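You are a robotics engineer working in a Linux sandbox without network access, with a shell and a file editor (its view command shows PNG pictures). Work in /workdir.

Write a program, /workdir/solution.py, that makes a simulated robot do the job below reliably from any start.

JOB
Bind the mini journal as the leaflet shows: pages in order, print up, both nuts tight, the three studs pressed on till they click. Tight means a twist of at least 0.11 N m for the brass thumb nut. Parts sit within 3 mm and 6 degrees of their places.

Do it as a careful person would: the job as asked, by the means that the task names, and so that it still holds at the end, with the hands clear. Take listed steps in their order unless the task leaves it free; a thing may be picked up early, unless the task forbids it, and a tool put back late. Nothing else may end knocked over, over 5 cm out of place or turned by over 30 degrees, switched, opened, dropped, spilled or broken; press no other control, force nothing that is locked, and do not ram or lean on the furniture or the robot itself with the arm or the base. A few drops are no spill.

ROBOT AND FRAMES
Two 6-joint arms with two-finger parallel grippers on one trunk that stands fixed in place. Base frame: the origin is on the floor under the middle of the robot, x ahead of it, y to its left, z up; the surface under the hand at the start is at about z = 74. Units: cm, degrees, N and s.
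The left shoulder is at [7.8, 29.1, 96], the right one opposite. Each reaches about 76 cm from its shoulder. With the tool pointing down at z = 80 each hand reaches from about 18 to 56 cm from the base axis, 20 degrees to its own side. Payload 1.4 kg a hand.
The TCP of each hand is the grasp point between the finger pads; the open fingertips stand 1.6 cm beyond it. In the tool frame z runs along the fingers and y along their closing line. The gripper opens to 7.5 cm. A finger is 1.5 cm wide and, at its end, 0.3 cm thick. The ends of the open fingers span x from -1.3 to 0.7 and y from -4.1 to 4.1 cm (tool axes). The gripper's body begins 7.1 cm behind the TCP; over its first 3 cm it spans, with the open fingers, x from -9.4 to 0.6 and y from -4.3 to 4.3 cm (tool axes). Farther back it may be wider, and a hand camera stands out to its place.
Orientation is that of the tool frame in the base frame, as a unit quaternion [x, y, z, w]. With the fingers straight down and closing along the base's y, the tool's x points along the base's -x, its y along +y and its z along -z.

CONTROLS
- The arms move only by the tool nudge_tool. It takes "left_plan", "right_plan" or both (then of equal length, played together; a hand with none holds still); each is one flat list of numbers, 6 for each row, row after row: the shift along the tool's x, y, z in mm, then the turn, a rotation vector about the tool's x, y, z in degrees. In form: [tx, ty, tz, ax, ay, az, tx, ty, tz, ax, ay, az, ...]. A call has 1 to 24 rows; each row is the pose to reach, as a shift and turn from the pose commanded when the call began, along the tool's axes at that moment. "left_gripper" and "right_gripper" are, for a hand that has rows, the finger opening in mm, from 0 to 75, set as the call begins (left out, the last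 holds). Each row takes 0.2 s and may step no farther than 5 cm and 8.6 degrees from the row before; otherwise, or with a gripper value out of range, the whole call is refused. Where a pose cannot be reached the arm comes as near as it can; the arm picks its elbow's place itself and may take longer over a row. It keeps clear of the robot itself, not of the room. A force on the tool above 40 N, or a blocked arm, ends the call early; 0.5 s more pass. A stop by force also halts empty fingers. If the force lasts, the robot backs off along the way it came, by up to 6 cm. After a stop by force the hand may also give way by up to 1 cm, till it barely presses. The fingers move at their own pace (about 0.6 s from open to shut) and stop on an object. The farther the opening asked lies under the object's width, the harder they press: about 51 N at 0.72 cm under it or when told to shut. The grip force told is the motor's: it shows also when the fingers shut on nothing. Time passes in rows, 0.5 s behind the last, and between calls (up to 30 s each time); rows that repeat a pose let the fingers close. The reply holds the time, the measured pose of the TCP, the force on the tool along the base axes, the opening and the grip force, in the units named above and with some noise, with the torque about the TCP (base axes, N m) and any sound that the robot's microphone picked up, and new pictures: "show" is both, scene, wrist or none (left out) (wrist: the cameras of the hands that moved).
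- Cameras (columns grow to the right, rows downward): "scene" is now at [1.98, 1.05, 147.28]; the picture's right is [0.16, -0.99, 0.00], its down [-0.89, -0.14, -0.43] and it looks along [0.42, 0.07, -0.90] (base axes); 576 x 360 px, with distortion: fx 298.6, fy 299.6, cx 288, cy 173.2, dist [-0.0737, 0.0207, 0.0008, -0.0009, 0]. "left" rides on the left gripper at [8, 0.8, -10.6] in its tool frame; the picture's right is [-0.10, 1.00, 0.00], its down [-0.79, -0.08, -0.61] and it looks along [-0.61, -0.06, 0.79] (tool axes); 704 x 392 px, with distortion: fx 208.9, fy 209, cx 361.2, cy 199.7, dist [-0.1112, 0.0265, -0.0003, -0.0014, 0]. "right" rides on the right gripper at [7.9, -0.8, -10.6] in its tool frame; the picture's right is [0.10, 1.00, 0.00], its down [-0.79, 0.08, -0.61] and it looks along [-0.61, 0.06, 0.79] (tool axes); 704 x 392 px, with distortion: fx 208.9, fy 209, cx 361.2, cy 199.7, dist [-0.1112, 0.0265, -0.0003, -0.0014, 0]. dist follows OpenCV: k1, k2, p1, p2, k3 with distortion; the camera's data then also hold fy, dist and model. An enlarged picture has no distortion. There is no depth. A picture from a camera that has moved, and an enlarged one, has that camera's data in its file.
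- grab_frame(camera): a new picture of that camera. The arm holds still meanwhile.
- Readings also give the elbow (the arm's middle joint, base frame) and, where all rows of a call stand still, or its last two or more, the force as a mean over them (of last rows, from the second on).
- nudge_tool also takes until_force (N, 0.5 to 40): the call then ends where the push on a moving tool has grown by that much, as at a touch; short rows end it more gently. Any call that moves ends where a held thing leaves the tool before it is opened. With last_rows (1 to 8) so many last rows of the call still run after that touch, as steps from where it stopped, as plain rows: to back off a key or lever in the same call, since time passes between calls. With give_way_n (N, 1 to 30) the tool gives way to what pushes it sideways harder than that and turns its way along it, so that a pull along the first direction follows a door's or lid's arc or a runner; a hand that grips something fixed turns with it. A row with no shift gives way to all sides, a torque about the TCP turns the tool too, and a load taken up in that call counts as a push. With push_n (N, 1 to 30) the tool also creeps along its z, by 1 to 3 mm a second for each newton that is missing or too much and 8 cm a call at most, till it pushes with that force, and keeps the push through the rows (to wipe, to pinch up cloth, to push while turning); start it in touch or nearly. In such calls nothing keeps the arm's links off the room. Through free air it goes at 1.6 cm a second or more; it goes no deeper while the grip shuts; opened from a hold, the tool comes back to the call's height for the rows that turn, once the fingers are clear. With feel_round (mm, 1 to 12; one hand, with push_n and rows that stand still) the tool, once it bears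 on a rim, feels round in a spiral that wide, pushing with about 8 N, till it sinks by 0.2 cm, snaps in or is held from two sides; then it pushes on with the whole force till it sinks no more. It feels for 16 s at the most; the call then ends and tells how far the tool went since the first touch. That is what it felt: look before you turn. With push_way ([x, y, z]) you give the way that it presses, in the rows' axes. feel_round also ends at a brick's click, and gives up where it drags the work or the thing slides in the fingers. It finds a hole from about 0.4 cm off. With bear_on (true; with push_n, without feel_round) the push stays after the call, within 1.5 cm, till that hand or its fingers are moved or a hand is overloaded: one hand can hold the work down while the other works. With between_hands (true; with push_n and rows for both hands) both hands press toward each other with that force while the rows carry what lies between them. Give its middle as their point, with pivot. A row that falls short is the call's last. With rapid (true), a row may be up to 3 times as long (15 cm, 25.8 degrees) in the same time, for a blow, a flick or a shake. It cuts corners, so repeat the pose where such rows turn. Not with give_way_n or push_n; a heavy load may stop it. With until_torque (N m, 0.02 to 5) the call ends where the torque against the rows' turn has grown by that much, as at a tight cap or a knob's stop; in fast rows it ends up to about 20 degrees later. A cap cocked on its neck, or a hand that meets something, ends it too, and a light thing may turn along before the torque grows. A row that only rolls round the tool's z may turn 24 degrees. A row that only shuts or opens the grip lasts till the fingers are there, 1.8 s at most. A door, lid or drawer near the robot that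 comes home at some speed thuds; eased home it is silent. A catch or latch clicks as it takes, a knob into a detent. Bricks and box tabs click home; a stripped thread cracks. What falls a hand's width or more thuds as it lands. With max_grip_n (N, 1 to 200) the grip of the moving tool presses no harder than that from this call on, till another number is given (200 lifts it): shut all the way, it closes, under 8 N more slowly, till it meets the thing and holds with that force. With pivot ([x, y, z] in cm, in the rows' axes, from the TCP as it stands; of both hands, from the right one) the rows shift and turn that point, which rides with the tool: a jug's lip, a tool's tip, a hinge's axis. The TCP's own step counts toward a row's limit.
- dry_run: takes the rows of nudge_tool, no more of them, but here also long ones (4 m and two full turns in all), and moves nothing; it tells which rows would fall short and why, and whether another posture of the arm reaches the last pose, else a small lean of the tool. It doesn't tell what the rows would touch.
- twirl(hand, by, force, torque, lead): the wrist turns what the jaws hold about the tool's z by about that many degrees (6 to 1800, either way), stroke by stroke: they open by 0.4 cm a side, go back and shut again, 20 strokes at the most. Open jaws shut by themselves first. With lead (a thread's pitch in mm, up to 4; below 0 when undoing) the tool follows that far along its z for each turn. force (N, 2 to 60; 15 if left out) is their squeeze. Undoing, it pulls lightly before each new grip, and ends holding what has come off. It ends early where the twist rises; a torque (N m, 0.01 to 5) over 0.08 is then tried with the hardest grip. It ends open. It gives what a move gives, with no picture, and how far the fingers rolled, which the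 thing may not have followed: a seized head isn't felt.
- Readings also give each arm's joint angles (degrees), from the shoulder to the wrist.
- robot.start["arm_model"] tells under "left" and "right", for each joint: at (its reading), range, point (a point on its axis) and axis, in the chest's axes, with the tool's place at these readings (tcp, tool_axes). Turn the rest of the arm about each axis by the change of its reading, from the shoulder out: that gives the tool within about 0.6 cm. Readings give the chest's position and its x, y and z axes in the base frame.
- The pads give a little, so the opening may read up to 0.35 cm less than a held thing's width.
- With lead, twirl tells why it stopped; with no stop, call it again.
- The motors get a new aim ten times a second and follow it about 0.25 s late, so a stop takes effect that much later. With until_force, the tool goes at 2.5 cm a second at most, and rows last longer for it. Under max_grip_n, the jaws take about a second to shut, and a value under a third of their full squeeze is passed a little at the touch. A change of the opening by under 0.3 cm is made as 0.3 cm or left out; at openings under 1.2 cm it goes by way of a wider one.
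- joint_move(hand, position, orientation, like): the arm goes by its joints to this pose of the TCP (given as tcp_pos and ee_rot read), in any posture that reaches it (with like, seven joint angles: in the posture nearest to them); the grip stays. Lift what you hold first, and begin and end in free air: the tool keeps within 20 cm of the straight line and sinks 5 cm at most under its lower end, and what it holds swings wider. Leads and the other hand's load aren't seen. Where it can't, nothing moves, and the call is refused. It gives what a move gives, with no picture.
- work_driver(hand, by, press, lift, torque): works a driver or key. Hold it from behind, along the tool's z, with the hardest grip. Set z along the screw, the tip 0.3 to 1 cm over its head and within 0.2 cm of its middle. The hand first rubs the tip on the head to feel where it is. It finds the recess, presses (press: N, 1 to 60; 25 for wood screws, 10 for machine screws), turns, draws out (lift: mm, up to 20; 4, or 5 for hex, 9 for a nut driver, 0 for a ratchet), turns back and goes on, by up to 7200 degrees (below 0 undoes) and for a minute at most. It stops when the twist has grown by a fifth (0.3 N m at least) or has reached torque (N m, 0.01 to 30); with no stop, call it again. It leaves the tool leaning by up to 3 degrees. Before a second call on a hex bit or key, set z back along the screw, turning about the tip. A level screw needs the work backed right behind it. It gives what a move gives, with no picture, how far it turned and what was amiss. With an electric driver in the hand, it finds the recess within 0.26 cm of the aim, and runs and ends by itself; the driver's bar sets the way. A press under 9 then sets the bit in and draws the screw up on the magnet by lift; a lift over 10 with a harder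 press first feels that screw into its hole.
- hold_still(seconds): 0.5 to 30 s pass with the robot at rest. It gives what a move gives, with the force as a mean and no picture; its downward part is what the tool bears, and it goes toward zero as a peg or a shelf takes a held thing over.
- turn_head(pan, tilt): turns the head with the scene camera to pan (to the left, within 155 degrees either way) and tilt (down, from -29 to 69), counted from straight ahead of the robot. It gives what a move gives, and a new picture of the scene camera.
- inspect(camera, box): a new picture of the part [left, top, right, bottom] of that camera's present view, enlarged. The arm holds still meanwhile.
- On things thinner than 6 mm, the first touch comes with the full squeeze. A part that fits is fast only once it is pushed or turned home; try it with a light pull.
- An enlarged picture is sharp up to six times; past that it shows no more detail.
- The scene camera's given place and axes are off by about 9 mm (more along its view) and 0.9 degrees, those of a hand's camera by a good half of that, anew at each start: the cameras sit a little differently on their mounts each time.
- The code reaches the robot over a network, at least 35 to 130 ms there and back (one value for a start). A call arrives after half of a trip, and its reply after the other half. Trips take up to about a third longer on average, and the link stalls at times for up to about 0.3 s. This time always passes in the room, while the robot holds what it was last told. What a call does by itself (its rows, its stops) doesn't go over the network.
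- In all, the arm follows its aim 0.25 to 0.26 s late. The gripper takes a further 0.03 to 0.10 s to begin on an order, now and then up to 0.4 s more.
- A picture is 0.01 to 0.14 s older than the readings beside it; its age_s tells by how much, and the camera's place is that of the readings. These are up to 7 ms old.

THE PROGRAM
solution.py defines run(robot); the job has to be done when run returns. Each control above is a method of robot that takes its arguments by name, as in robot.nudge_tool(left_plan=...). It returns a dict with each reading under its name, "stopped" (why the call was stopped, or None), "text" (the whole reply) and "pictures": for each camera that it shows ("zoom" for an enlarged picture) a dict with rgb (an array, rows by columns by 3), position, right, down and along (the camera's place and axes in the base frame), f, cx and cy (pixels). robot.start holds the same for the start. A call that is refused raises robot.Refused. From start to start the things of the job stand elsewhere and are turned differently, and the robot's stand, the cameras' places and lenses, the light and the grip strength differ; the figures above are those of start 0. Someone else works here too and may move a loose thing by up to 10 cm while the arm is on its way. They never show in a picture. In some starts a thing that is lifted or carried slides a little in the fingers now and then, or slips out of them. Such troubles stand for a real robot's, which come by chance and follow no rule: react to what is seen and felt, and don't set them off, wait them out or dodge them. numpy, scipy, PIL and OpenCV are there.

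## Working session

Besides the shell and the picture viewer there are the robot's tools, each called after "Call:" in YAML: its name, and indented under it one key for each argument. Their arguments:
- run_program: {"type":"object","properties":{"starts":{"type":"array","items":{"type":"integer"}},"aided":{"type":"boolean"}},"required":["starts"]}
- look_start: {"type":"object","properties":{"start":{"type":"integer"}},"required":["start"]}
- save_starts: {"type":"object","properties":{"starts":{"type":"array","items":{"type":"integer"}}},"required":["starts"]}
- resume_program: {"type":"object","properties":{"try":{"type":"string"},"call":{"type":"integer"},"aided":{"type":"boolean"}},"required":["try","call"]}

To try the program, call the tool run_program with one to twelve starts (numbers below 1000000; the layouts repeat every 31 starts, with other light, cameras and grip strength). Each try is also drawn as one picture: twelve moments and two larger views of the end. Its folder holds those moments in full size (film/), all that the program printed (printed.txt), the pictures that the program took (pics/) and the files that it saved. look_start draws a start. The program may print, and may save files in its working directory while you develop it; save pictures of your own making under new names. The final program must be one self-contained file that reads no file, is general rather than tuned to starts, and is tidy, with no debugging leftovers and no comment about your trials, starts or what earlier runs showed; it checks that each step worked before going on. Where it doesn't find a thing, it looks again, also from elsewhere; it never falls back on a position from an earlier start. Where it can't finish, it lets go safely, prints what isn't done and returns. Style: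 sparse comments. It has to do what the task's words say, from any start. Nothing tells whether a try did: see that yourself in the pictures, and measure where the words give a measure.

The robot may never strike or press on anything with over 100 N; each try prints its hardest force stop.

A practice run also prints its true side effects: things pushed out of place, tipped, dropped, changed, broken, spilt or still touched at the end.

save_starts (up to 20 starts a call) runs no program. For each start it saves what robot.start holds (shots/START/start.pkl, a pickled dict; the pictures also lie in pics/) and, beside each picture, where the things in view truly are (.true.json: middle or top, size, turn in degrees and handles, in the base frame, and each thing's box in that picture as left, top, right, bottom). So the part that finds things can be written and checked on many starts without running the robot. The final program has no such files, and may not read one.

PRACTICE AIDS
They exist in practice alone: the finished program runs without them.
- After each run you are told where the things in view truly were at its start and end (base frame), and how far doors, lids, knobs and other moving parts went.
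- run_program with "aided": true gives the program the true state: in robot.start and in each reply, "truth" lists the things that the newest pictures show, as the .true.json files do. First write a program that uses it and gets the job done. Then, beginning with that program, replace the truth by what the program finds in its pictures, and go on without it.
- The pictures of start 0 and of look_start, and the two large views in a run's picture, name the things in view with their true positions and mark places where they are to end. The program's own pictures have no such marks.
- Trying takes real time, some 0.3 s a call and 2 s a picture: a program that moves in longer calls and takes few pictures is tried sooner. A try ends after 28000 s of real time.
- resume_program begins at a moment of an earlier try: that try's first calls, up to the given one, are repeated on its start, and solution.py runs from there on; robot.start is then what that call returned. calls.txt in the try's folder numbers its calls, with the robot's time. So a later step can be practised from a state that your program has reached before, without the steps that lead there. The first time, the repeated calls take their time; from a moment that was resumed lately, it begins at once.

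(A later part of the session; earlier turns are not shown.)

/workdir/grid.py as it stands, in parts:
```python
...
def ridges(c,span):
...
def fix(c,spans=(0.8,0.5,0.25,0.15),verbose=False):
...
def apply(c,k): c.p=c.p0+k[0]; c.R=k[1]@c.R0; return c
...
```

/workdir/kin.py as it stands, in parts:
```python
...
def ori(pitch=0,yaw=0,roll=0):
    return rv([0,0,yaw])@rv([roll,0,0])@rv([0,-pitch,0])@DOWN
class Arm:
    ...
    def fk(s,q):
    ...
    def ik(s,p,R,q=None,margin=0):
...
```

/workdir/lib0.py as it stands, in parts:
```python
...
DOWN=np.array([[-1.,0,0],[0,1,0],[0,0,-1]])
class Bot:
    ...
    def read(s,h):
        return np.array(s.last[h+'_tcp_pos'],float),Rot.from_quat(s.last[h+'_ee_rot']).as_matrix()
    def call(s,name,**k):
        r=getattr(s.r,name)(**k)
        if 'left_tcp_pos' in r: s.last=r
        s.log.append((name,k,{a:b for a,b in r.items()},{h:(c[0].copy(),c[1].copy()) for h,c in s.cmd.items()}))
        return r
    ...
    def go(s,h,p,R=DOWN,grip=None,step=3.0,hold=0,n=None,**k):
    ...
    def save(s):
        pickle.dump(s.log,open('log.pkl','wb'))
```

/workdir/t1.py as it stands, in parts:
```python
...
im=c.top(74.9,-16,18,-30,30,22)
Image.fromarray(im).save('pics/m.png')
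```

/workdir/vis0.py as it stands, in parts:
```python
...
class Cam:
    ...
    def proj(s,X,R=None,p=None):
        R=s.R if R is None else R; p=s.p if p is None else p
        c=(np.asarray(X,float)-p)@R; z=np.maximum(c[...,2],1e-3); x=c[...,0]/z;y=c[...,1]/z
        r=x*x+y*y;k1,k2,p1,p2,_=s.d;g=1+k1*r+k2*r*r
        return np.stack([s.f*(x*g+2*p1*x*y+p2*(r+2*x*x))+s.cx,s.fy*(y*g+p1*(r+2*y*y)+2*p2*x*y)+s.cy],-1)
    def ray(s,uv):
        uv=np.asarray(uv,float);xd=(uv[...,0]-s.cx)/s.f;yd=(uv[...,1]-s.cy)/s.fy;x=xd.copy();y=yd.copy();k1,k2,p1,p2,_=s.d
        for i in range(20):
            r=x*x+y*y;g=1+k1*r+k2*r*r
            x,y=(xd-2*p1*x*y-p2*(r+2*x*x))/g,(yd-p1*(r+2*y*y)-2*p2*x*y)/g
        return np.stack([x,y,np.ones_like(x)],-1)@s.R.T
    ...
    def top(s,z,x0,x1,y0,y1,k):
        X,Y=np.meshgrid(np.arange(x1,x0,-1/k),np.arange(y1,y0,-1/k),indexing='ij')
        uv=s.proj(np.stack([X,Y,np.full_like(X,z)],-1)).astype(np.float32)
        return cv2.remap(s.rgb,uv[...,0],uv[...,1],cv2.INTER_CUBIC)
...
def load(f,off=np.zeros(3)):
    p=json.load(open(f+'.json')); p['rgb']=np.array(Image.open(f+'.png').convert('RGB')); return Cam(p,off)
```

```bash
cd /workdir; (cat lib0.py; sed '/__main__/,$d' kin.py) > solution.py; cat >> solution.py <<'E'
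def run(robot):
    b=Bot(robot); A=Arm(robot.start,'left')
    o=np.array([42.5,8.5,0])
    b.go('right',[30,-28,99])
    p=o+[0,0,87]
    r=b.call('joint_move',hand='left',position=list(p),orientation=[0,1,0,0]); b.cmd['left']=(p,DOWN)
    q0,_=A.ik(p,DOWN)
    out=[]
    def jm(qs,tag):
        p0,R0=b.cmd['left']; rows=[]
        for q in qs:
            p,R,_,_=A.fk(q); rows+=list(R0.T@(p-p0)*10)+list(Rot.from_matrix(R0.T@R).as_rotvec(degrees=True))
        b.cmd['left']=(p,R)
        r=b.call('nudge_tool',left_plan=[float(v) for v in rows])
        out.append((tag,qs[-1].copy(),b.read('left'),r['left_joint angles'],r['left_contact_force']))
    for j in range(6):
        q=q0.copy()
        for d in [2,-4,2]+[0.1]*10+[0.3]*4+[1,1]+[-.4]*5+[-.1]*10+[-1,-1]:
            q[j]+=d; jm([q],('s',j))
        jm([q0],('r',j))
    db=np.array([.3,.9,.6,.4,.4,.4])
    rng=np.random.default_rng(0)
    for k in range(12):
        q=q0+rng.uniform(-1,1,6)*(1 if k<6 else .3)
        jm([q+db*a*(-1)**i for i,a in enumerate(np.linspace(2.4,0.8,12))]+[q],('d',0))
    for k in range(12):
        q=q0+rng.uniform(-1,1,6)*(1 if k<6 else .3)
        jm([q+db*a*(-1)**i for i,a in enumerate(np.linspace(1.8,0.9,11)) for _ in (0,1)]+[q],('d',1))
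    pickle.dump(out,open('out.pkl','wb'))
E
cat > t3.py <<'E'
from kin import *
import glob
np.set_printoptions(linewidth=220,suppress=True,precision=2)
st=pickle.load(open('shots/1/start.pkl','rb')); A=Arm(st,'left')
out=pickle.load(open(sorted(glob.glob('runs/*/out.pkl'))[-1],'rb'))
def est(p,R,qj):
    q=np.array(qj)[[0,1,3,4,5,6]].astype(float);q1=q.copy()
    pp,RR,J,_=A.fk(q);J=J*np.pi/180
    W=np.r_[[1/.004]*3,[1/.0006]*3]
    e=np.r_[p-pp,Rot.from_matrix(R@RR.T).as_rotvec()]
    return q,J,e
E_=np.mean([est(*x[2],x[3])[2] for x in out],0);print(E_*100)
rows={}
for tag,qc,(p,R),qj,F in out:
    q,J,e=est(p,R,qj);W=np.r_[[1/.004]*3,[1/.0006]*3]
    q=q+np.linalg.lstsq(np.vstack([J*W[:,None],np.eye(6)/.03]),np.r_[(e-E_)*W,np.zeros(6)],rcond=None)[0]
    if tag[0]=='s': rows.setdefault(tag[1],[]).append((qc[tag[1]],q[tag[1]]))
    if tag[0]=='d': print(tag,q-qc,p-A.fk(qc)[0])
for j,r in rows.items():
    r=np.array(r);print('J',j,'dcmd',np.diff(r[:,0]));print('   move',np.diff(r[:,1]));print('   lag ',(r[:,0]-r[:,1])[1:])
E
```

```text
(no output)
```

Call:
run_program:
  starts: [1]

```text
start 1: the program crashed; ended at 177 s after 225 calls; force stops 0; side effects: none; picture: runs/008_start1/film.png
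truly, at the start (base frame, cm): red page middle [35.0, 31.5, 75.8], turned -90.0 degrees; yellow page middle [50.0, -5.4, 75.8], turned -90.0 degrees; blue page middle [50.0, 40.5, 75.8], turned -90.0 degrees; brown page middle [35.0, -14.5, 75.8], turned -90.0 degrees; pink page middle [50.0, 22.5, 75.8], turned -90.0 degrees; green page middle [35.0, 40.6, 75.8], turned -90.0 degrees; orange page middle [35.0, -5.5, 75.8], turned -90.0 degrees; purple page middle [50.0, 31.6, 75.8], turned -90.0 degrees; teal page middle [35.0, 22.5, 75.8], turned -90.0 degrees; rose-printed cover middle [50.0, -14.5, 76.0], turned -90.0 degrees; dark spine strip middle [50.0, -23.0, 75.8], turned -90.0 degrees; red cover stud middle [31.5, 1.6, 75.3], turned -139.0 degrees; blue cover stud middle [26.6, -17.6, 74.4], turned 2.0 degrees; brass thumb nut middle [48.4, 0.4, 75.6], turned 74.0 degrees; brass thumb nut middle [56.7, 7.8, 75.6], turned 33.0 degrees; journal back board middle [42.5, 8.5, 79.5], turned -90.0 degrees
truly, at the end (base frame, cm): red page middle [35.0, 31.5, 75.8], turned -90.0 degrees; yellow page middle [50.0, -5.4, 75.8], turned -90.0 degrees; blue page middle [50.0, 40.5, 75.8], turned -90.0 degrees; brown page middle [35.0, -14.5, 75.8], turned -90.0 degrees; pink page middle [50.0, 22.5, 75.8], turned -90.0 degrees; green page middle [35.0, 40.6, 75.8], turned -90.0 degrees; orange page middle [35.0, -5.5, 75.8], turned -90.0 degrees; purple page middle [50.0, 31.6, 75.8], turned -90.0 degrees; teal page middle [35.0, 22.5, 75.8], turned -90.0 degrees; rose-printed cover middle [50.0, -14.5, 76.0], turned -90.0 degrees; dark spine strip middle [50.0, -23.0, 75.8], turned -90.0 degrees; red cover stud middle [31.5, 1.6, 75.3], turned -139.0 degrees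; blue cover stud middle [26.6, -17.6, 74.4], turned 2.0 degrees; brass thumb nut middle [48.4, 0.4, 75.6], turned 74.0 degrees; brass thumb nut middle [56.7, 7.8, 75.6], turned 33.0 degrees; journal back board middle [42.5, 8.5, 79.5], turned -90.0 degrees
Traceback (most recent call last):
  File "solution.py", line 91, in run
    jm([q+db*a*(-1)**i for i,a in enumerate(np.linspace(2.4,0.8,12))]+[q],('d',0))
    ~~^^^^^^^^^^^^^^^^^^^^^^^^^^^^^^^^^^^^^^^^^^^^^^^^^^^^^^^^^^^^^^^^^^^^^^^^^^^^
  File "solution.py", line 80, in jm
    r=b.call('nudge_tool',left_plan=[float(v) for v in rows])
  File "solution.py", line 11, in call
    r=getattr(s.r,name)(**k)
Refused: row 2 steps farther than a row can; nothing moved
```

```bash
cd /workdir; python3 t3.py | grep -v 'J [1-5] dcmd'
```

```text
Traceback (most recent call last):
  File "/workdir/t3.py", line 5, in <module>
    out=pickle.load(open(sorted(glob.glob('runs/*/out.pkl'))[-1],'rb'))
                         ~~~~~~~~~~~~~~~~~~~~~~~~~~~~~~~~~~~^^^^
IndexError: list index out of range
```

```bash
cd /workdir; sed -i 's/np.linspace(2.4,0.8,12)/np.linspace(1.9,0.8,12)/; s/db=np.array(\[.3,.9,.6,.4,.4,.4\])/db=np.array([.3,.9,-.6,.4,.4,.4])/' solution.py
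```

```text
(no output)
```

Call:
run_program:
  starts: [1]

```text
start 1: the program ran to its end; ended at 278 s after 248 calls; force stops 0; side effects: none; picture: runs/009_start1/film.png
truly, at the start (base frame, cm): red page middle [35.0, 31.5, 75.8], turned -90.0 degrees; yellow page middle [50.0, -5.4, 75.8], turned -90.0 degrees; blue page middle [50.0, 40.5, 75.8], turned -90.0 degrees; brown page middle [35.0, -14.5, 75.8], turned -90.0 degrees; pink page middle [50.0, 22.5, 75.8], turned -90.0 degrees; green page middle [35.0, 40.6, 75.8], turned -90.0 degrees; orange page middle [35.0, -5.5, 75.8], turned -90.0 degrees; purple page middle [50.0, 31.6, 75.8], turned -90.0 degrees; teal page middle [35.0, 22.5, 75.8], turned -90.0 degrees; rose-printed cover middle [50.0, -14.5, 76.0], turned -90.0 degrees; dark spine strip middle [50.0, -23.0, 75.8], turned -90.0 degrees; red cover stud middle [31.5, 1.6, 75.3], turned -139.0 degrees; blue cover stud middle [26.6, -17.6, 74.4], turned 2.0 degrees; brass thumb nut middle [48.4, 0.4, 75.6], turned 74.0 degrees; brass thumb nut middle [56.7, 7.8, 75.6], turned 33.0 degrees; journal back board middle [42.5, 8.5, 79.5], turned -90.0 degrees
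truly, at the end (base frame, cm): red page middle [35.0, 31.5, 75.8], turned -90.0 degrees; yellow page middle [50.0, -5.4, 75.8], turned -90.0 degrees; blue page middle [50.0, 40.5, 75.8], turned -90.0 degrees; brown page middle [35.0, -14.5, 75.8], turned -90.0 degrees; pink page middle [50.0, 22.5, 75.8], turned -90.0 degrees; green page middle [35.0, 40.6, 75.8], turned -90.0 degrees; orange page middle [35.0, -5.5, 75.8], turned -90.0 degrees; purple page middle [50.0, 31.6, 75.8], turned -90.0 degrees; teal page middle [35.0, 22.5, 75.8], turned -90.0 degrees; rose-printed cover middle [50.0, -14.5, 76.0], turned -90.0 degrees; dark spine strip middle [50.0, -23.0, 75.8], turned -90.0 degrees; red cover stud middle [31.5, 1.6, 75.3], turned -139.0 degrees; blue cover stud middle [26.6, -17.6, 74.4], turned 2.0 degrees; brass thumb nut middle [48.4, 0.4, 75.6], turned 74.0 degrees; brass thumb nut middle [56.7, 7.8, 75.6], turned 33.0 degrees; journal back board middle [42.5, 8.5, 79.5], turned -90.0 degrees
```

```bash
cd /workdir; python3 t3.py | grep -v 'J [1-5] dcmd'
```

```text
[-1.16  0.47 -0.81 -0.    0.01  0.01]
('d', 0) [-0.19  0.39 -0.14  0.36 -0.1  -0.06] [-0.09  0.17 -0.22]
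('d', 0) [-0.23  0.27 -0.27  0.18 -0.19 -0.15] [ 0.06  0.11 -0.08]
('d', 0) [-0.13  0.41 -0.13  0.14 -0.24 -0.2 ] [-0.04  0.07 -0.23]
('d', 0) [-0.01  0.09 -0.02  0.03 -0.04 -0.35] [-0.03  0.04 -0.07]
('d', 0) [-0.25  0.09  0.15 -0.14 -0.07 -0.22] [ 0.05  0.17 -0.13]
('d', 0) [-0.23  0.42 -0.39  0.22 -0.04 -0.05] [ 0.1   0.13 -0.14]
('d', 0) [-0.07  0.22 -0.14  0.26  0.04 -0.16] [-0.05  0.11 -0.09]
('d', 0) [-0.14  0.33 -0.22  0.43 -0.02 -0.03] [-0.07  0.15 -0.12]
('d', 0) [-0.14  0.45 -0.4   0.48 -0.1  -0.15] [-0.05  0.12 -0.14]
('d', 0) [-0.11  0.49  0.07  0.22 -0.13 -0.16] [-0.17  0.15 -0.36]
('d', 0) [-0.09  0.69 -0.31  0.37  0.04 -0.03] [-0.08  0.13 -0.36]
('d', 0) [-0.06  0.27 -0.39  0.4  -0.06 -0.23] [-0.02  0.06 -0.02]
('d', 1) [-0.23  0.31 -0.31  0.19 -0.05 -0.11] [ 0.08  0.14 -0.1 ]
('d', 1) [-0.1  -0.05 -0.08  0.3   0.08 -0.21] [-0.03  0.14  0.08]
('d', 1) [-0.15  0.33 -0.47  0.5   0.   -0.05] [ 0.01  0.12 -0.03]
('d', 1) [-0.15  0.35 -0.32  0.28  0.02 -0.18] [ 0.03  0.13 -0.12]
('d', 1) [-0.17  0.37 -0.44  0.18 -0.06 -0.16] [ 0.11  0.08 -0.09]
('d', 1) [-0.23  0.33 -0.5   0.5  -0.07 -0.12] [ 0.05  0.15 -0.01]
('d', 1) [-0.08  0.3  -0.37  0.26 -0.1  -0.05] [ 0.02  0.03 -0.06]
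('d', 1) [-0.01  0.16 -0.41  0.44  0.1   0.04] [-0.01  0.04  0.06]
('d', 1) [-0.23  0.38 -0.93  0.59  0.07 -0.01] [0.2  0.11 0.11]
('d', 1) [-0.23  0.37 -0.24  0.12 -0.16 -0.16] [ 0.06  0.12 -0.17]
('d', 1) [-0.12  0.23 -0.25  0.12 -0.06 -0.12] [ 0.06  0.06 -0.07]
('d', 1) [-0.18 -0.01  0.08  0.13 -0.03 -0.13] [-0.03  0.16 -0.02]
J 0 dcmd [-4.   2.   0.1  0.1  0.1  0.1  0.1  0.1  0.1  0.1  0.1  0.1  0.3  0.3  0.3  0.3  1.   1.  -0.4 -0.4 -0.4 -0.4 -0.4 -0.1 -0.1 -0.1 -0.1 -0.1 -0.1 -0.1 -0.1 -0.1 -0.1 -1.  -1. ]
   move [-3.65  1.38  0.25  0.12  0.14  0.06  0.13  0.11  0.01  0.06  0.22  0.01  0.43  0.1   0.3   0.48  0.96  1.03 -0.23 -0.13 -0.43 -0.38 -0.33 -0.12 -0.1  -0.17 -0.08 -0.01 -0.14 -0.15 -0.11 -0.12  0.   -1.2  -0.96]
   lag  [-0.16  0.46  0.31  0.29  0.25  0.28  0.26  0.24  0.34  0.38  0.26  0.35  0.22  0.42  0.42  0.24  0.28  0.26  0.09 -0.18 -0.15 -0.18 -0.25 -0.23 -0.23 -0.16 -0.18 -0.27 -0.23 -0.18 -0.16 -0.15 -0.25 -0.06 -0.1 ]
   move [-2.    0.13  0.04  0.26  0.    0.02  0.35  0.01  0.26 -0.03 -0.01  0.19  0.09  0.69  0.02 -0.01  1.81  0.5   0.1  -0.03  0.02 -0.03 -0.2   0.04 -0.02 -0.25  0.   -0.03 -0.07 -0.03 -0.01 -0.01 -0.39 -1.1  -1.09]
   lag  [-1.12  0.74  0.81  0.65  0.75  0.83  0.58  0.67  0.52  0.64  0.75  0.66  0.88  0.49  0.77  1.08  0.27  0.77  0.28 -0.1  -0.52 -0.89 -1.09 -1.23 -1.31 -1.16 -1.26 -1.33 -1.36 -1.43 -1.53 -1.62 -1.33 -1.22 -1.14]
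   move [-4.08  0.82  0.38  0.69  0.   -0.01  0.    0.22 -0.02 -0.    0.28 -0.07  0.72 -0.01  0.38  0.48  0.61  0.93 -0.01 -0.17 -0.83 -0.12 -0.8   0.02  0.09 -0.04 -0.05 -0.   -0.01 -0.21 -0.04 -0.27 -0.11 -0.9  -0.88]
   lag  [-0.35  0.83  0.55 -0.05  0.05  0.16  0.26  0.14  0.26  0.36  0.18  0.34 -0.07  0.24  0.16 -0.02  0.37  0.44  0.05 -0.18  0.25 -0.04  0.36  0.24  0.05 -0.01 -0.06 -0.16 -0.24 -0.14 -0.2  -0.03 -0.02 -0.12 -0.24]
   move [-3.6   1.49 -0.01 -0.02  0.    0.93  0.02  0.22 -0.   -0.03  0.   -0.01  0.39  0.24  0.03  0.94  0.9   0.74  0.17 -0.32  0.07 -0.53 -0.42  0.02 -0.61 -0.03  0.    0.02 -0.04 -0.48  0.    0.01 -0.   -1.51 -0.21]
   lag  [-0.12  0.4   0.5   0.63  0.73 -0.1  -0.02 -0.14 -0.04  0.09  0.19  0.3   0.21  0.28  0.54 -0.09  0.01  0.27 -0.31 -0.39 -0.85 -0.72 -0.7  -0.82 -0.32 -0.39 -0.49 -0.61 -0.68 -0.29 -0.4  -0.51 -0.61 -0.09 -0.89]
   move [-3.19  1.33 -0.06  0.01  0.34  0.06  0.45 -0.02  0.    0.01 -0.01  0.3   0.11  0.2   0.28  0.43  1.24  1.02 -0.05 -0.2  -0.33 -0.32 -0.77  0.04 -0.   -0.04 -0.01  0.    0.   -0.3   0.04  0.   -0.33 -1.08 -1.03]
   lag  [-0.19  0.48  0.64  0.72  0.49  0.53  0.18  0.3   0.4   0.49  0.61  0.41  0.6   0.7   0.72  0.6   0.36  0.34 -0.01 -0.21 -0.28 -0.36  0.01 -0.13 -0.22 -0.29 -0.38 -0.48 -0.58 -0.38 -0.52 -0.62 -0.38 -0.3  -0.27]
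   move [-3.27  1.37 -0.01  0.   -0.01  0.    0.17  0.    0.01  0.58  0.   -0.    0.    0.63  0.    0.59  0.95  1.09 -0.09 -0.23  0.02 -0.27 -0.58  0.    0.    0.   -0.56  0.01  0.    0.   -0.15 -0.09  0.   -1.24 -1.06]
   lag  [-0.27  0.36  0.48  0.58  0.68  0.78  0.71  0.81  0.91  0.42  0.52  0.62  0.92  0.59  0.89  0.6   0.65  0.56  0.25  0.08 -0.34 -0.47 -0.29 -0.39 -0.49 -0.59 -0.13 -0.24 -0.34 -0.44 -0.39 -0.4  -0.5  -0.26 -0.2 ]
```

```bash
cd /workdir; cat > t4.py <<'E'
from grid import *
from kin import *
np.set_printoptions(linewidth=200,suppress=True,precision=3)
o=np.array([42.5,8.5,0])
k=(np.array([-.15,-.48,-.3]),Rot.from_rotvec([.8,-1.14,1.48],degrees=True).as_matrix())
def ticks(im,x0,x1,y0,y1,k):
    im=im.copy()
    for x in np.arange(np.ceil(x0),x1,1): cv2.line(im,(0,int((x1-x)*k)),(12,int((x1-x)*k)),(0,255,255),1); cv2.putText(im,f'{x:.0f}',(12,int((x1-x)*k)+4),0,.4,(0,255,255))
    for y in np.arange(np.ceil(y0),y1,1): cv2.line(im,(int((y1-y)*k),0),(int((y1-y)*k),12),(0,255,255),1); cv2.putText(im,f'{y:.0f}',(int((y1-y)*k)-4,24),0,.4,(0,255,255))
    return im
c=apply(load('runs/006_start1/pics/014_zoom',o),k); fix(c)
t=c.top(75.9,-14,-1,10,18,100); g=t.max(2)
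n,l,s,m=cv2.connectedComponentsWithStats((g<75).astype(np.uint8))
for i in range(n):
    if 1500<s[i,4]<5000: print('hole',-1-m[i,1]/100,18-m[i,0]/100,s[i,2:4],np.sqrt(s[i,4]/np.pi)*2)
a=ticks(c.top(75.9,-14,-1,9,18,55),-14,-1,9,18,55)
k2=(np.array([-.3,-.52,-.37]),Rot.from_rotvec([.65,-1.23,1.48],degrees=True).as_matrix())
c2=apply(load('runs/006_start1/pics/004_zoom',o),k2); fix(c2)
b=ticks(c2.top(78.1,-6.5,6.5,-5,5,55),-6.5,6.5,-5,5,55)
Image.fromarray(np.hstack([a,b])).save('pics/m.png')
cs=[c,c2]
c3=apply(load('runs/007_start1/pics/136_zoom',o),k2)
# side view bootstrap
X=np.array([[-11,-6.9,75.8],[5.9,-8.1,76.3],[-2,-11.2,75.9],[-13,-11.2,75.9],[-2,-16.8,75.9],[-7,5,75.7],[7,5,75.7]])
print(c3.proj(X))
fix(c3,verbose=True)
print(c3.proj(X))
def tri(obs):
    A=np.zeros((3,3));b=np.zeros(3)
    for c,uv in obs:
        d=c.ray(np.array(uv,float));d/=np.linalg.norm(d);M=np.eye(3)-np.outer(d,d);A+=M;b+=M@c.p
    X=np.linalg.solve(A,b);return X,[(c.proj(X)-uv).round(1) for c,uv in obs]
c4=apply(load('runs/007_start1/pics/117_zoom',o),k2); fix(c4)
pickle.dump((c,c2,c3,c4),open('cams.pkl','wb'))
E
python3 t4.py
```

```text
hole -3.9215795541890857 15.91945042275173 [59 59] 57.55839899963248
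hole -11.094412721358873 15.907159378388146 [60 60] 59.355318382451586
[[249.92  196.207]
 [522.093 191.489]
 [394.081 219.29 ]
 [238.971 231.41 ]
 [392.576 251.778]
 [266.796  15.089]
 [656.137 -21.422]]
0.8 95 0.13 0.89 [-0.601 -0.127  0.098] [ 0.75 -0.6   1.6 ]
0.5 95 0.09 0.99 [-0.587 -0.106  0.099] [ 0.72 -0.57  1.58]
0.25 49 0.1 0.98 [-0.598 -0.098  0.09 ] [ 0.7  -0.59  1.59]
0.15 101 0.09 0.99 [-0.587 -0.105  0.1  ] [ 0.72 -0.57  1.58]
[[258.783 192.151]
 [525.153 190.412]
 [399.006 216.668]
 [246.829 226.918]
 [396.717 249.072]
 [281.465  15.947]
 [657.496 -15.866]]
```

View /workdir/pics/m.png

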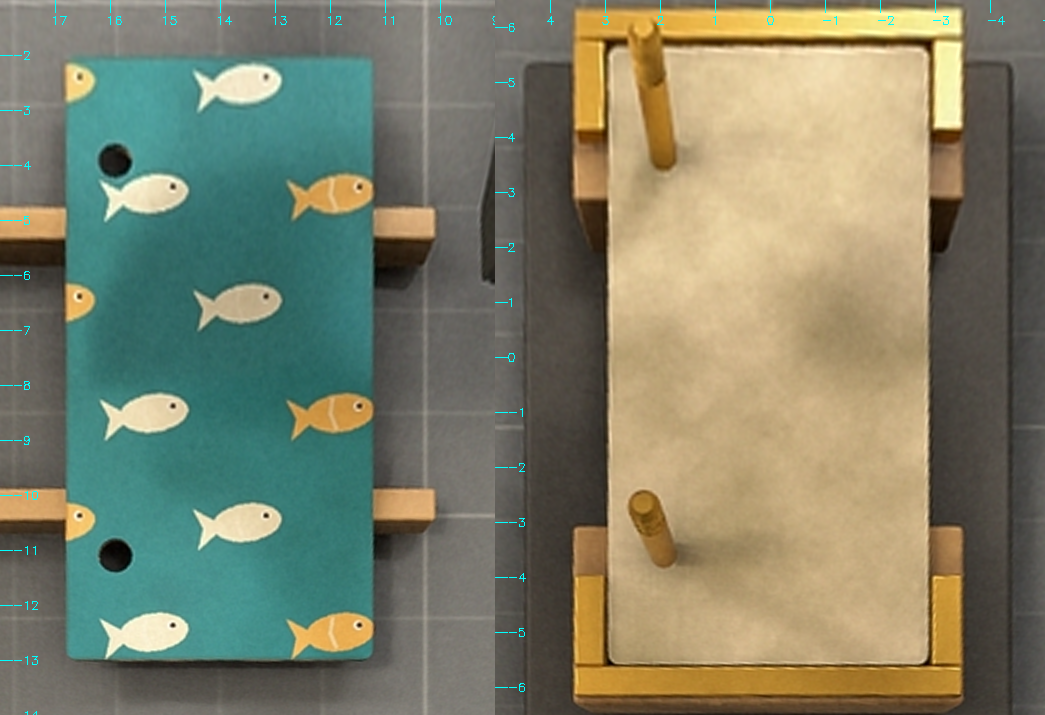

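```bash
cd /workdir; cat > t5.py <<'E'
from grid import *
from kin import *
np.set_printoptions(linewidth=200,suppress=True,precision=3)
o=np.array([42.5,8.5,0])
c,c2,c3,c4=pickle.load(open('cams.pkl','rb'))
def circ(c,r,n=24): a=np.linspace(0,2*np.pi,n); return np.array(c)+np.c_[r*np.cos(a),r*np.sin(a),0*a]
def rect(x0,x1,y0,y1,z): return np.array([[x0,y0,z],[x1,y0,z],[x1,y1,z],[x0,y1,z],[x0,y0,z]],float)
W=[]
for s in(-1,1):
    W+=[circ([s*3.6,1.9,81.1],.15),circ([s*3.6,1.9,80.9],.24),circ([s*3.6,1.9,78.15],.24)]
W+=[rect(-5.6,5.6,-2.9,2.9,78.15),rect(-7,7,-4.8,4.8,75.7),rect(-6.2,6.2,-3.5,3.5,78.2)]
def draw(c,ctr,half,k):
    u=c.proj(np.array(ctr,float));x0,y0=int(u[0]-half[0]),int(u[1]-half[1])
    M=np.array([[k,0,-k*x0],[0,k,-k*y0]],float)
    im=cv2.warpAffine(c.rgb,M,(2*half[0]*k,2*half[1]*k),flags=cv2.INTER_CUBIC)
    for w in W: cv2.polylines(im,[((c.proj(w)-[x0,y0])*k*16).astype(np.int32)],False,(0,80,255),1,cv2.LINE_AA,4)
    return im
a=draw(c3,[0,2,78],(180,100),4)
b=np.hstack([draw(c2,[-3.6,1.9,80],(40,40),6),draw(c2,[3.6,1.9,80],(40,40),6),draw(c,[-3.6,1.9,80],(40,40),6)])
Image.fromarray(np.vstack([a,b])).save('pics/m.png')
E
python3 t5.py
```

```text
(no output)
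```

View /workdir/pics/m.png

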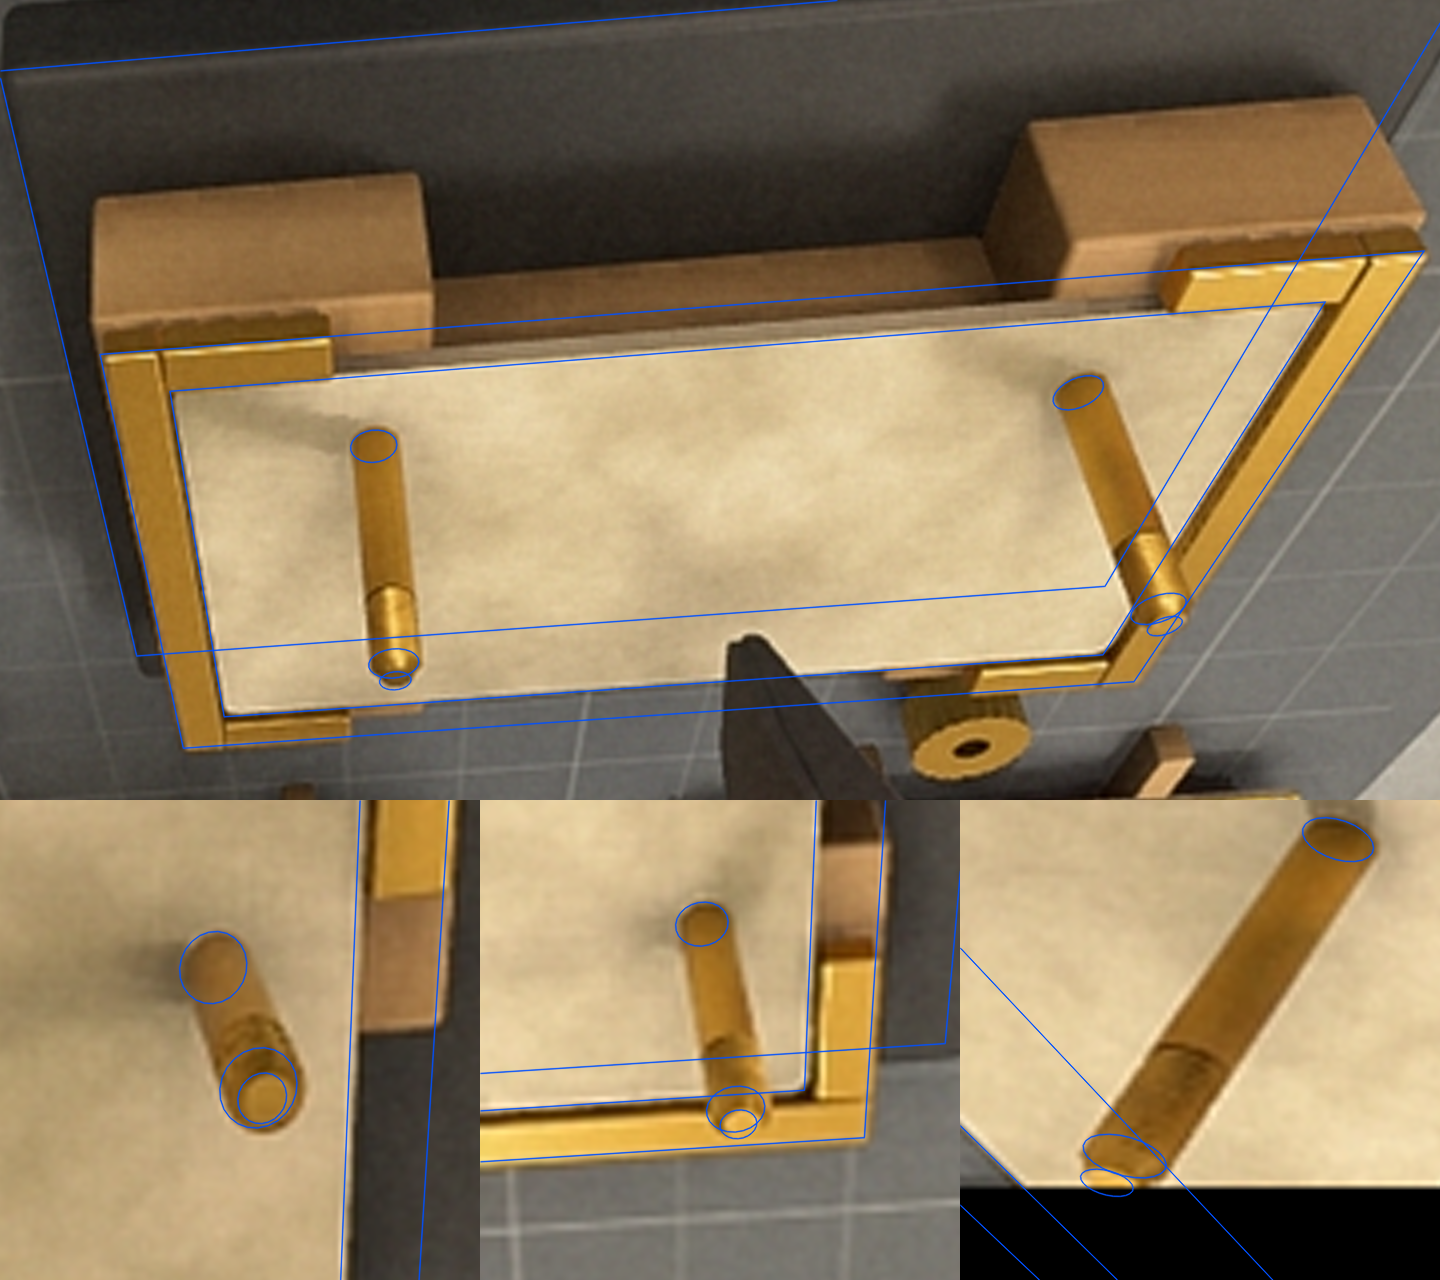

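Call:
save_starts:
  starts: [65,37,39,43,45,46,48,55,57,96,68,70,74,76,77,79,86,88,63,94]

```text
shots/65: start.pkl, pics/000_scene.true.json, pics/000_right.true.json, pics/000_left.true.json
shots/37: start.pkl, pics/000_scene.true.json, pics/000_right.true.json, pics/000_left.true.json
shots/39: start.pkl, pics/000_scene.true.json, pics/000_right.true.json, pics/000_left.true.json
shots/43: start.pkl, pics/000_scene.true.json, pics/000_right.true.json, pics/000_left.true.json
shots/45: start.pkl, pics/000_scene.true.json, pics/000_right.true.json, pics/000_left.true.json
shots/46: start.pkl, pics/000_scene.true.json, pics/000_right.true.json, pics/000_left.true.json
shots/48: start.pkl, pics/000_scene.true.json, pics/000_right.true.json, pics/000_left.true.json
shots/55: start.pkl, pics/000_scene.true.json, pics/000_right.true.json, pics/000_left.true.json
shots/57: start.pkl, pics/000_scene.true.json, pics/000_right.true.json, pics/000_left.true.json
shots/96: start.pkl, pics/000_scene.true.json, pics/000_right.true.json, pics/000_left.true.json
shots/68: start.pkl, pics/000_scene.true.json, pics/000_right.true.json, pics/000_left.true.json
shots/70: start.pkl, pics/000_scene.true.json, pics/000_right.true.json, pics/000_left.true.json
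shots/74: start.pkl, pics/000_scene.true.json, pics/000_right.true.json, pics/000_left.true.json
shots/76: start.pkl, pics/000_scene.true.json, pics/000_right.true.json, pics/000_left.true.json
shots/77: start.pkl, pics/000_scene.true.json, pics/000_right.true.json, pics/000_left.true.json
shots/79: start.pkl, pics/000_scene.true.json, pics/000_right.true.json, pics/000_left.true.json
shots/86: start.pkl, pics/000_scene.true.json, pics/000_right.true.json, pics/000_left.true.json
shots/88: start.pkl, pics/000_scene.true.json, pics/000_right.true.json, pics/000_left.true.json
shots/63: start.pkl, pics/000_scene.true.json, pics/000_right.true.json, pics/000_left.true.json
shots/94: start.pkl, pics/000_scene.true.json, pics/000_right.true.json, pics/000_left.true.json
```

```bash
cd /workdir; cat > tab3.py <<'E'
import json,glob,sys,pickle
import numpy as np
Ls={}
for d in glob.glob('shots/*'):
    s=int(d.split('/')[1]); T=Ls.setdefault(s%31,[])
    for c in ['scene','left','right']:
        for t in json.load(open(f'{d}/pics/000_{c}.true.json'))['things']:
            if not any(u['name']==t['name'] and np.linalg.norm(np.subtract(u['centre'],t['centre']))<1 for u in T): T.append(t)
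pickle.dump(Ls,open('layouts.pkl','wb'))
for s in sorted(Ls):
    T=Ls[s]; o=np.array([t for t in T if t['name']=='teal page'][0]['centre'][:2])+[7.5,-14]
    sm=[t for t in T if 'stud' in t['name'] or 'nut' in t['name']]
    out=f'{s:2d} {o} n{len(sm)}'
    for t in sm:
        c=np.array(t['centre'][:2]); dl=np.linalg.norm(c-[6,30]);dr=np.linalg.norm(c-[6,-30])
        if t['tilt'] or min(dl,dr)>56: out+=f" | {t['name'].split()[0]}({c[0]-o[0]:.1f},{c[1]-o[1]:.1f},{t['centre'][2]}) t{t['tilt']} y{t['yaw']:.0f} L{dl:.0f} R{dr:.0f}"
    print(out)
E
python3 tab3.py
```

```text
 0 [37.5  8.5] n5 | red(-15.9,-3.8,74.9) t82 y-86 L30 R38 | brass(16.0,5.4,74.8) t90 y90 L50 R65
 1 [42.5  8.5] n4
 2 [42.5  8.5] n5 | brass(17.0,-15.6,74.7) t0 y102 L65 R58 | brass(16.8,-3.5,74.7) t0 y133 L59 R64
 3 [37.5 -6.5] n5
 4 [37.5 -6.5] n5
 5 [37.5  3.5] n5
 6 [47.5 -1.5] n4 | red(16.9,-14.2,74.4) t0 y-8 L74 R60
 7 [47.5 13.5] n5 | brass(16.7,0.8,74.7) t0 y-5 L60 R73 | brass(14.1,6.6,75.6) t0 y-139 L56 R75
 8 [52.5  8.5] n5 | green(-16.5,0.6,74.4) t180 y99 L37 R49 | brass(16.3,-12.6,74.7) t0 y-112 L71 R68
 9 [47.5  3.5] n5 | brass(13.7,-6.3,75.6) t0 y177 L64 R62
10 [42.5  8.5] n5 | red(15.9,-3.2,74.9) t90 y-92 L58 R63 | brass(18.0,-15.4,74.7) t180 y125 L66 R59
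11 [42.5  8.5] n5
12 [47.5 -6.5] n5 | brass(16.5,0.2,74.7) t0 y-16 L68 R63
13 [37.5 -1.5] n5
14 [42.5 13.5] n4 | green(16.3,-11.2,74.4) t0 y98 L60 R62 | brass(17.3,-4.1,74.7) t0 y-38 L58 R67
15 [47.5  8.5] n4 | brass(8.9,-7.8,75.6) t0 y28 L58 R59
16 [42.5 -1.5] n5
17 [42.5  8.5] n4 | brass(16.2,-7.5,74.8) t90 y-92 L60 R61
18 [37.5  8.5] n5
19 [42.5 -6.5] n5
20 [42.5 13.5] n5
21 [47.5 13.5] n5 | green(10.2,-8.5,75.3) t0 y2 L57 R62
22 [37.5  8.5] n5
23 [47.5 -1.5] n5 | red(11.2,-7.2,75.3) t0 y-69 L65 R57 | blue(-15.5,-36.4,74.7) t84 y-75 L73 R27
24 [42.5  8.5] n4 | brass(17.5,5.3,74.7) t0 y-28 L56 R70
25 [52.5  8.5] n5 | brass(16.8,-8.2,74.7) t0 y64 L70 R70 | brass(-16.6,-9.4,74.8) t90 y-85 L43 R42
26 [42.5 13.5] n4
27 [37.5  3.5] n5 | brass(16.0,-9.5,74.8) t90 y99 L60 R53
28 [37.5  8.5] n5
29 [37.5  3.5] n5
30 [47.5 -6.5] n5 | red(14.4,0.6,75.3) t0 y23 L66 R61 | blue(-11.9,-39.7,74.4) t180 y-37 L82 R34 | brass(16.0,-10.3,74.7) t0 y-177 L74 R59
```

```bash
cd /workdir
cat > t6.py <<'E'
from vis0 import *
import glob
np.set_printoptions(linewidth=200,suppress=True,precision=2)
res={'left':[],'right':[]};tiles=[]
for d in sorted(glob.glob('shots/*')):
    st=pickle.load(open(d+'/start.pkl','rb'))
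    for h in res:
        c=Cam(st['pictures'][h]); p=np.array(st[h+'_tcp_pos']);R=Rot.from_quat(st[h+'_ee_rot']).as_matrix()
        c.p=R.T@(c.p-p);c.R=R.T@c.R
        k=6;rays=[]
        for s in(-1,1):
            u=c.proj(np.array([0,s*3.85,1.6]));x0,y0=int(u[0]-20),int(u[1]-20)
            im=cv2.warpAffine(c.rgb,np.array([[k,0,-k*x0],[0,k,-k*y0]],float),(40*k,50*k),flags=cv2.INTER_CUBIC)
            g=im.max(2).astype(float); dark=np.percentile(g[-30:],15)
            m=(g<dark*1.35+12).astype(np.uint8);m=cv2.morphologyEx(m,cv2.MORPH_OPEN,np.ones((11,11),np.uint8))
            n,l=cv2.connectedComponents(m); ids=np.bincount(l[-1],minlength=2)[1:]; m=l==ids.argmax()+1
            ys,xs=np.nonzero(m)
            if len(ys)==0: break
            t=ys<ys.min()+8;a=np.array([xs[t].mean(),ys.min()])
            if len(tiles)<24: cv2.circle(im,tuple(a.astype(int)),3,(255,0,0));tiles.append(im[:200,20:220])
            rays.append(c.ray(a/k+[x0,y0]))
        else:
            A=np.c_[-rays[0],rays[1]];t=np.linalg.lstsq(A,[0,7.7,0],rcond=None)[0]
            res[h].append(np.r_[c.p+(rays[0]*t[0]+rays[1]*t[1])/2,np.linalg.norm(A@t-[0,7.7,0]),c.p,c.f])
for h in res:
    r=np.array(res[h]);g=r[:,3]<.15;print(h,g.sum(),np.median(r[g],0),1.48*np.median(abs(r[g]-np.median(r[g],0)),0),r[:,-1].min(),r[:,-1].max())
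Image.fromarray(np.vstack([np.hstack(tiles[i*6:i*6+6]) for i in range(4)])).save('pics/m.png')
E
python3 t6.py
```

```text
left 54 [  0.74  -0.01   1.45   0.05   7.96   0.78 -10.56 208.9 ] [0.58 0.29 0.57 0.04 0.04 0.03 0.03 0.  ] 208.9 208.9
right 29 [  0.69   0.08   1.29   0.04   7.91  -0.74 -10.67 208.9 ] [0.5  0.29 0.44 0.03 0.12 0.12 0.02 0.  ] 208.9 208.9
```

View /workdir/pics/m.png

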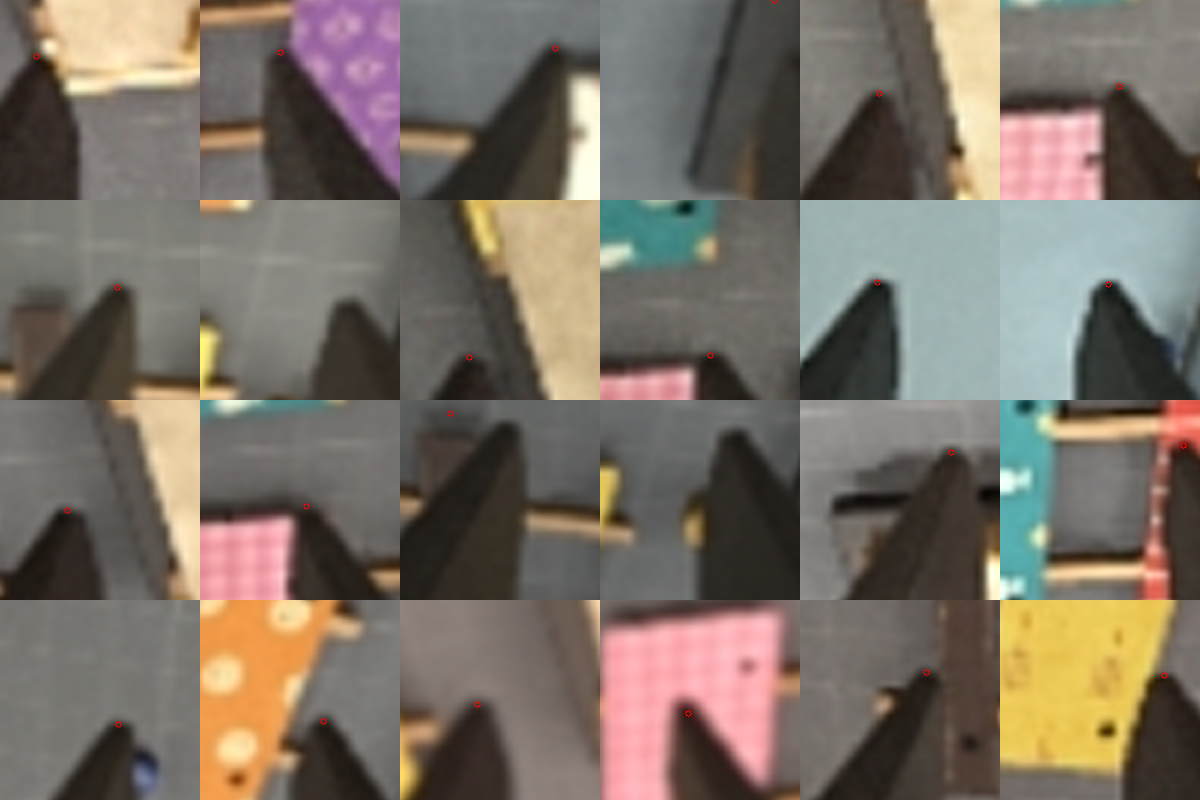

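```bash
cd /workdir; cat > t7.py <<'E'
from grid import *
import glob
np.set_printoptions(linewidth=200,suppress=True,precision=3)
for s in (0,1,2,33,65):
    st=pickle.load(open(f'shots/{s}/start.pkl','rb'))
    print([(p['f'],p['fy'],p['cx'],p['cy'],p['dist'][0]) for p in st['pictures'].values()])
o=np.array([42.5,8.5,0])
k=(np.array([-.3,-.5,-.3]),Rot.from_rotvec([.7,-1.2,1.5],degrees=True).as_matrix())
for group in (['006_start1/pics/'+f for f in['002_left','003_left','008_left','010_left','012_left','013_left']]+['007_start1/pics/135_left'],['006_start1/pics/'+f for f in['004_zoom','009_zoom','014_zoom']]+['007_start1/pics/'+f for f in['117_zoom','136_zoom','138_zoom']]):
    cs=[];obs=[]
    for f in group:
        c=apply(load('runs/'+f,o),k);fix(c);cs.append(c);obs.append(ridges(c,.15)); c.i=(c.f,c.fy,c.cx,c.cy,c.d.copy())
    raw=cs[0].d[0]!=0
    def F(v):
        r=[]
        for i,(c,(P,uv,n,b,kk)) in enumerate(zip(cs,obs)):
            z=c.i[0]/208.9
            c.f=c.i[0]*(1+v[0]/100);c.fy=c.i[1]*(1+v[0]/100+v[3]/100);c.cx=c.i[2]+v[1]*z;c.cy=c.i[3]+v[2]*z;c.d=c.i[4]+np.r_[v[4:6],0,0,0]/100
            u=v[6+6*i:12+6*i]
            r.append(((c.proj(P,Rot.from_rotvec(u[:3]).as_matrix()@c.R,c.p+u[3:])-uv)*n).sum(1)*np.sqrt(np.minimum(b,.04)/.04))
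        return np.concatenate(r)
    r=least_squares(F,np.zeros(6+6*len(cs)),loss='cauchy',f_scale=.3)
    print(r.x[:6],np.sqrt(np.diag(np.linalg.inv(r.jac.T@r.jac)))[:6]*.12,np.median(abs(F(r.x*0))),np.median(abs(r.fun)))
E
python3 t7.py
```

```text
[(298.6, 299.6, 288.0, 173.2, np.float64(-0.0737)), (208.9, 209.0, 361.2, 199.7, np.float64(-0.1112)), (208.9, 209.0, 361.2, 199.7, np.float64(-0.1112))]
[(298.3, 299.3, 288.0, 173.2, np.float64(-0.0737)), (208.9, 209.0, 361.2, 199.7, np.float64(-0.1112)), (208.9, 209.0, 361.2, 199.7, np.float64(-0.1112))]
[(306.0, 307.0, 288.0, 173.2, np.float64(-0.0737)), (208.9, 209.0, 361.2, 199.7, np.float64(-0.1112)), (208.9, 209.0, 361.2, 199.7, np.float64(-0.1112))]
[(268.0, 268.9, 288.0, 173.2, np.float64(-0.0737)), (208.9, 209.0, 361.2, 199.7, np.float64(-0.1112)), (208.9, 209.0, 361.2, 199.7, np.float64(-0.1112))]
[(294.5, 295.5, 288.0, 173.2, np.float64(-0.0737)), (208.9, 209.0, 361.2, 199.7, np.float64(-0.1112)), (208.9, 209.0, 361.2, 199.7, np.float64(-0.1112))]
[-0.101 -0.531 -0.658 -0.2   -0.035  0.025] [0.157 0.073 0.235 0.1   0.043 0.02 ] 0.08121378306253481 0.06893475406881065
[ 0.255 -0.297  1.72  -0.768 -0.157  0.037] [0.621 0.046 3.512 0.972 0.092 0.082] 0.04750638176408639 0.028289086736672086
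```

```bash
cd /workdir; (cat lib0.py; sed '/__main__/,$d' kin.py) > solution.py; cat >> solution.py <<'E'
def zoomat(b,cam,pt,w,pic):
    import cv2
    d=np.array(pt)-pic['position'];z=d@pic['along']
    u=pic['f']*(d@pic['right'])/z+pic['cx'];v=pic['f']*(d@pic['down'])/z+pic['cy']
    b.call('inspect',camera=cam,box=[int(u-w),int(v-w*.555),int(u+w),int(v+w*.555)])
def run(robot):
    b=Bot(robot)
    b.go('right',[36,-18,99],grip=0)
    b.go('left',[36,16,100],ori(0,-90))
    b.go('left',[36,10,100],ori(55,-90))
    b.go('right',[36,-8,92])
    r=b.call('grab_frame',camera='left')
    zoomat(b,'left',[36,-8,93],45,r['pictures']['left'])
    zoomat(b,'left',[36,-8,99],130,r['pictures']['left'])
    b.go('right',[36,-8,92],ori(0,80),grip=18)
    zoomat(b,'left',[36,-8,93],45,r['pictures']['left'])
    b.save()
E
```

```text
(no output)
```

Call:
run_program:
  starts: [1]

```text
start 1: the program ran to its end; ended at 11 s after 9 calls; force stops 0; side effects: none; picture: runs/011_start1/film.png
truly, at the start (base frame, cm): red page middle [35.0, 31.5, 75.8], turned -90.0 degrees; yellow page middle [50.0, -5.4, 75.8], turned -90.0 degrees; blue page middle [50.0, 40.5, 75.8], turned -90.0 degrees; brown page middle [35.0, -14.5, 75.8], turned -90.0 degrees; pink page middle [50.0, 22.5, 75.8], turned -90.0 degrees; green page middle [35.0, 40.6, 75.8], turned -90.0 degrees; orange page middle [35.0, -5.5, 75.8], turned -90.0 degrees; purple page middle [50.0, 31.6, 75.8], turned -90.0 degrees; teal page middle [35.0, 22.5, 75.8], turned -90.0 degrees; rose-printed cover middle [50.0, -14.5, 76.0], turned -90.0 degrees; dark spine strip middle [50.0, -23.0, 75.8], turned -90.0 degrees; red cover stud middle [31.5, 1.6, 75.3], turned -139.0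 degrees; blue cover stud middle [26.6, -17.6, 74.4], turned 2.0 degrees; brass thumb nut middle [48.4, 0.4, 75.6], turned 74.0 degrees; brass thumb nut middle [56.7, 7.8, 75.6], turned 33.0 degrees; journal back board middle [42.5, 8.5, 79.5], turned -90.0 degrees
truly, at the end (base frame, cm): red page middle [35.0, 31.5, 75.8], turned -90.0 degrees; yellow page middle [50.0, -5.4, 75.8], turned -90.0 degrees; blue page middle [50.0, 40.5, 75.8], turned -90.0 degrees; brown page middle [35.0, -14.5, 75.8], turned -90.0 degrees; pink page middle [50.0, 22.5, 75.8], turned -90.0 degrees; green page middle [35.0, 40.6, 75.8], turned -90.0 degrees; orange page middle [35.0, -5.5, 75.8], turned -90.0 degrees; purple page middle [50.0, 31.6, 75.8], turned -90.0 degrees; teal page middle [35.0, 22.5, 75.8], turned -90.0 degrees; rose-printed cover middle [50.0, -14.5, 76.0], turned -90.0 degrees; dark spine strip middle [50.0, -23.0, 75.8], turned -90.0 degrees; red cover stud middle [31.5, 1.6, 75.3], turned -139.0 degrees; green cover stud middle [58.0, 2.3, 74.8], turned -87.0 degrees; blue cover stud middle [26.6, -17.6, 74.4], turned 2.0 degrees; brass thumb nut middle [48.4, 0.4, 75.6], turned 74.0 degrees; brass thumb nut middle [56.7, 7.8, 75.6], turned 33.0 degrees
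```

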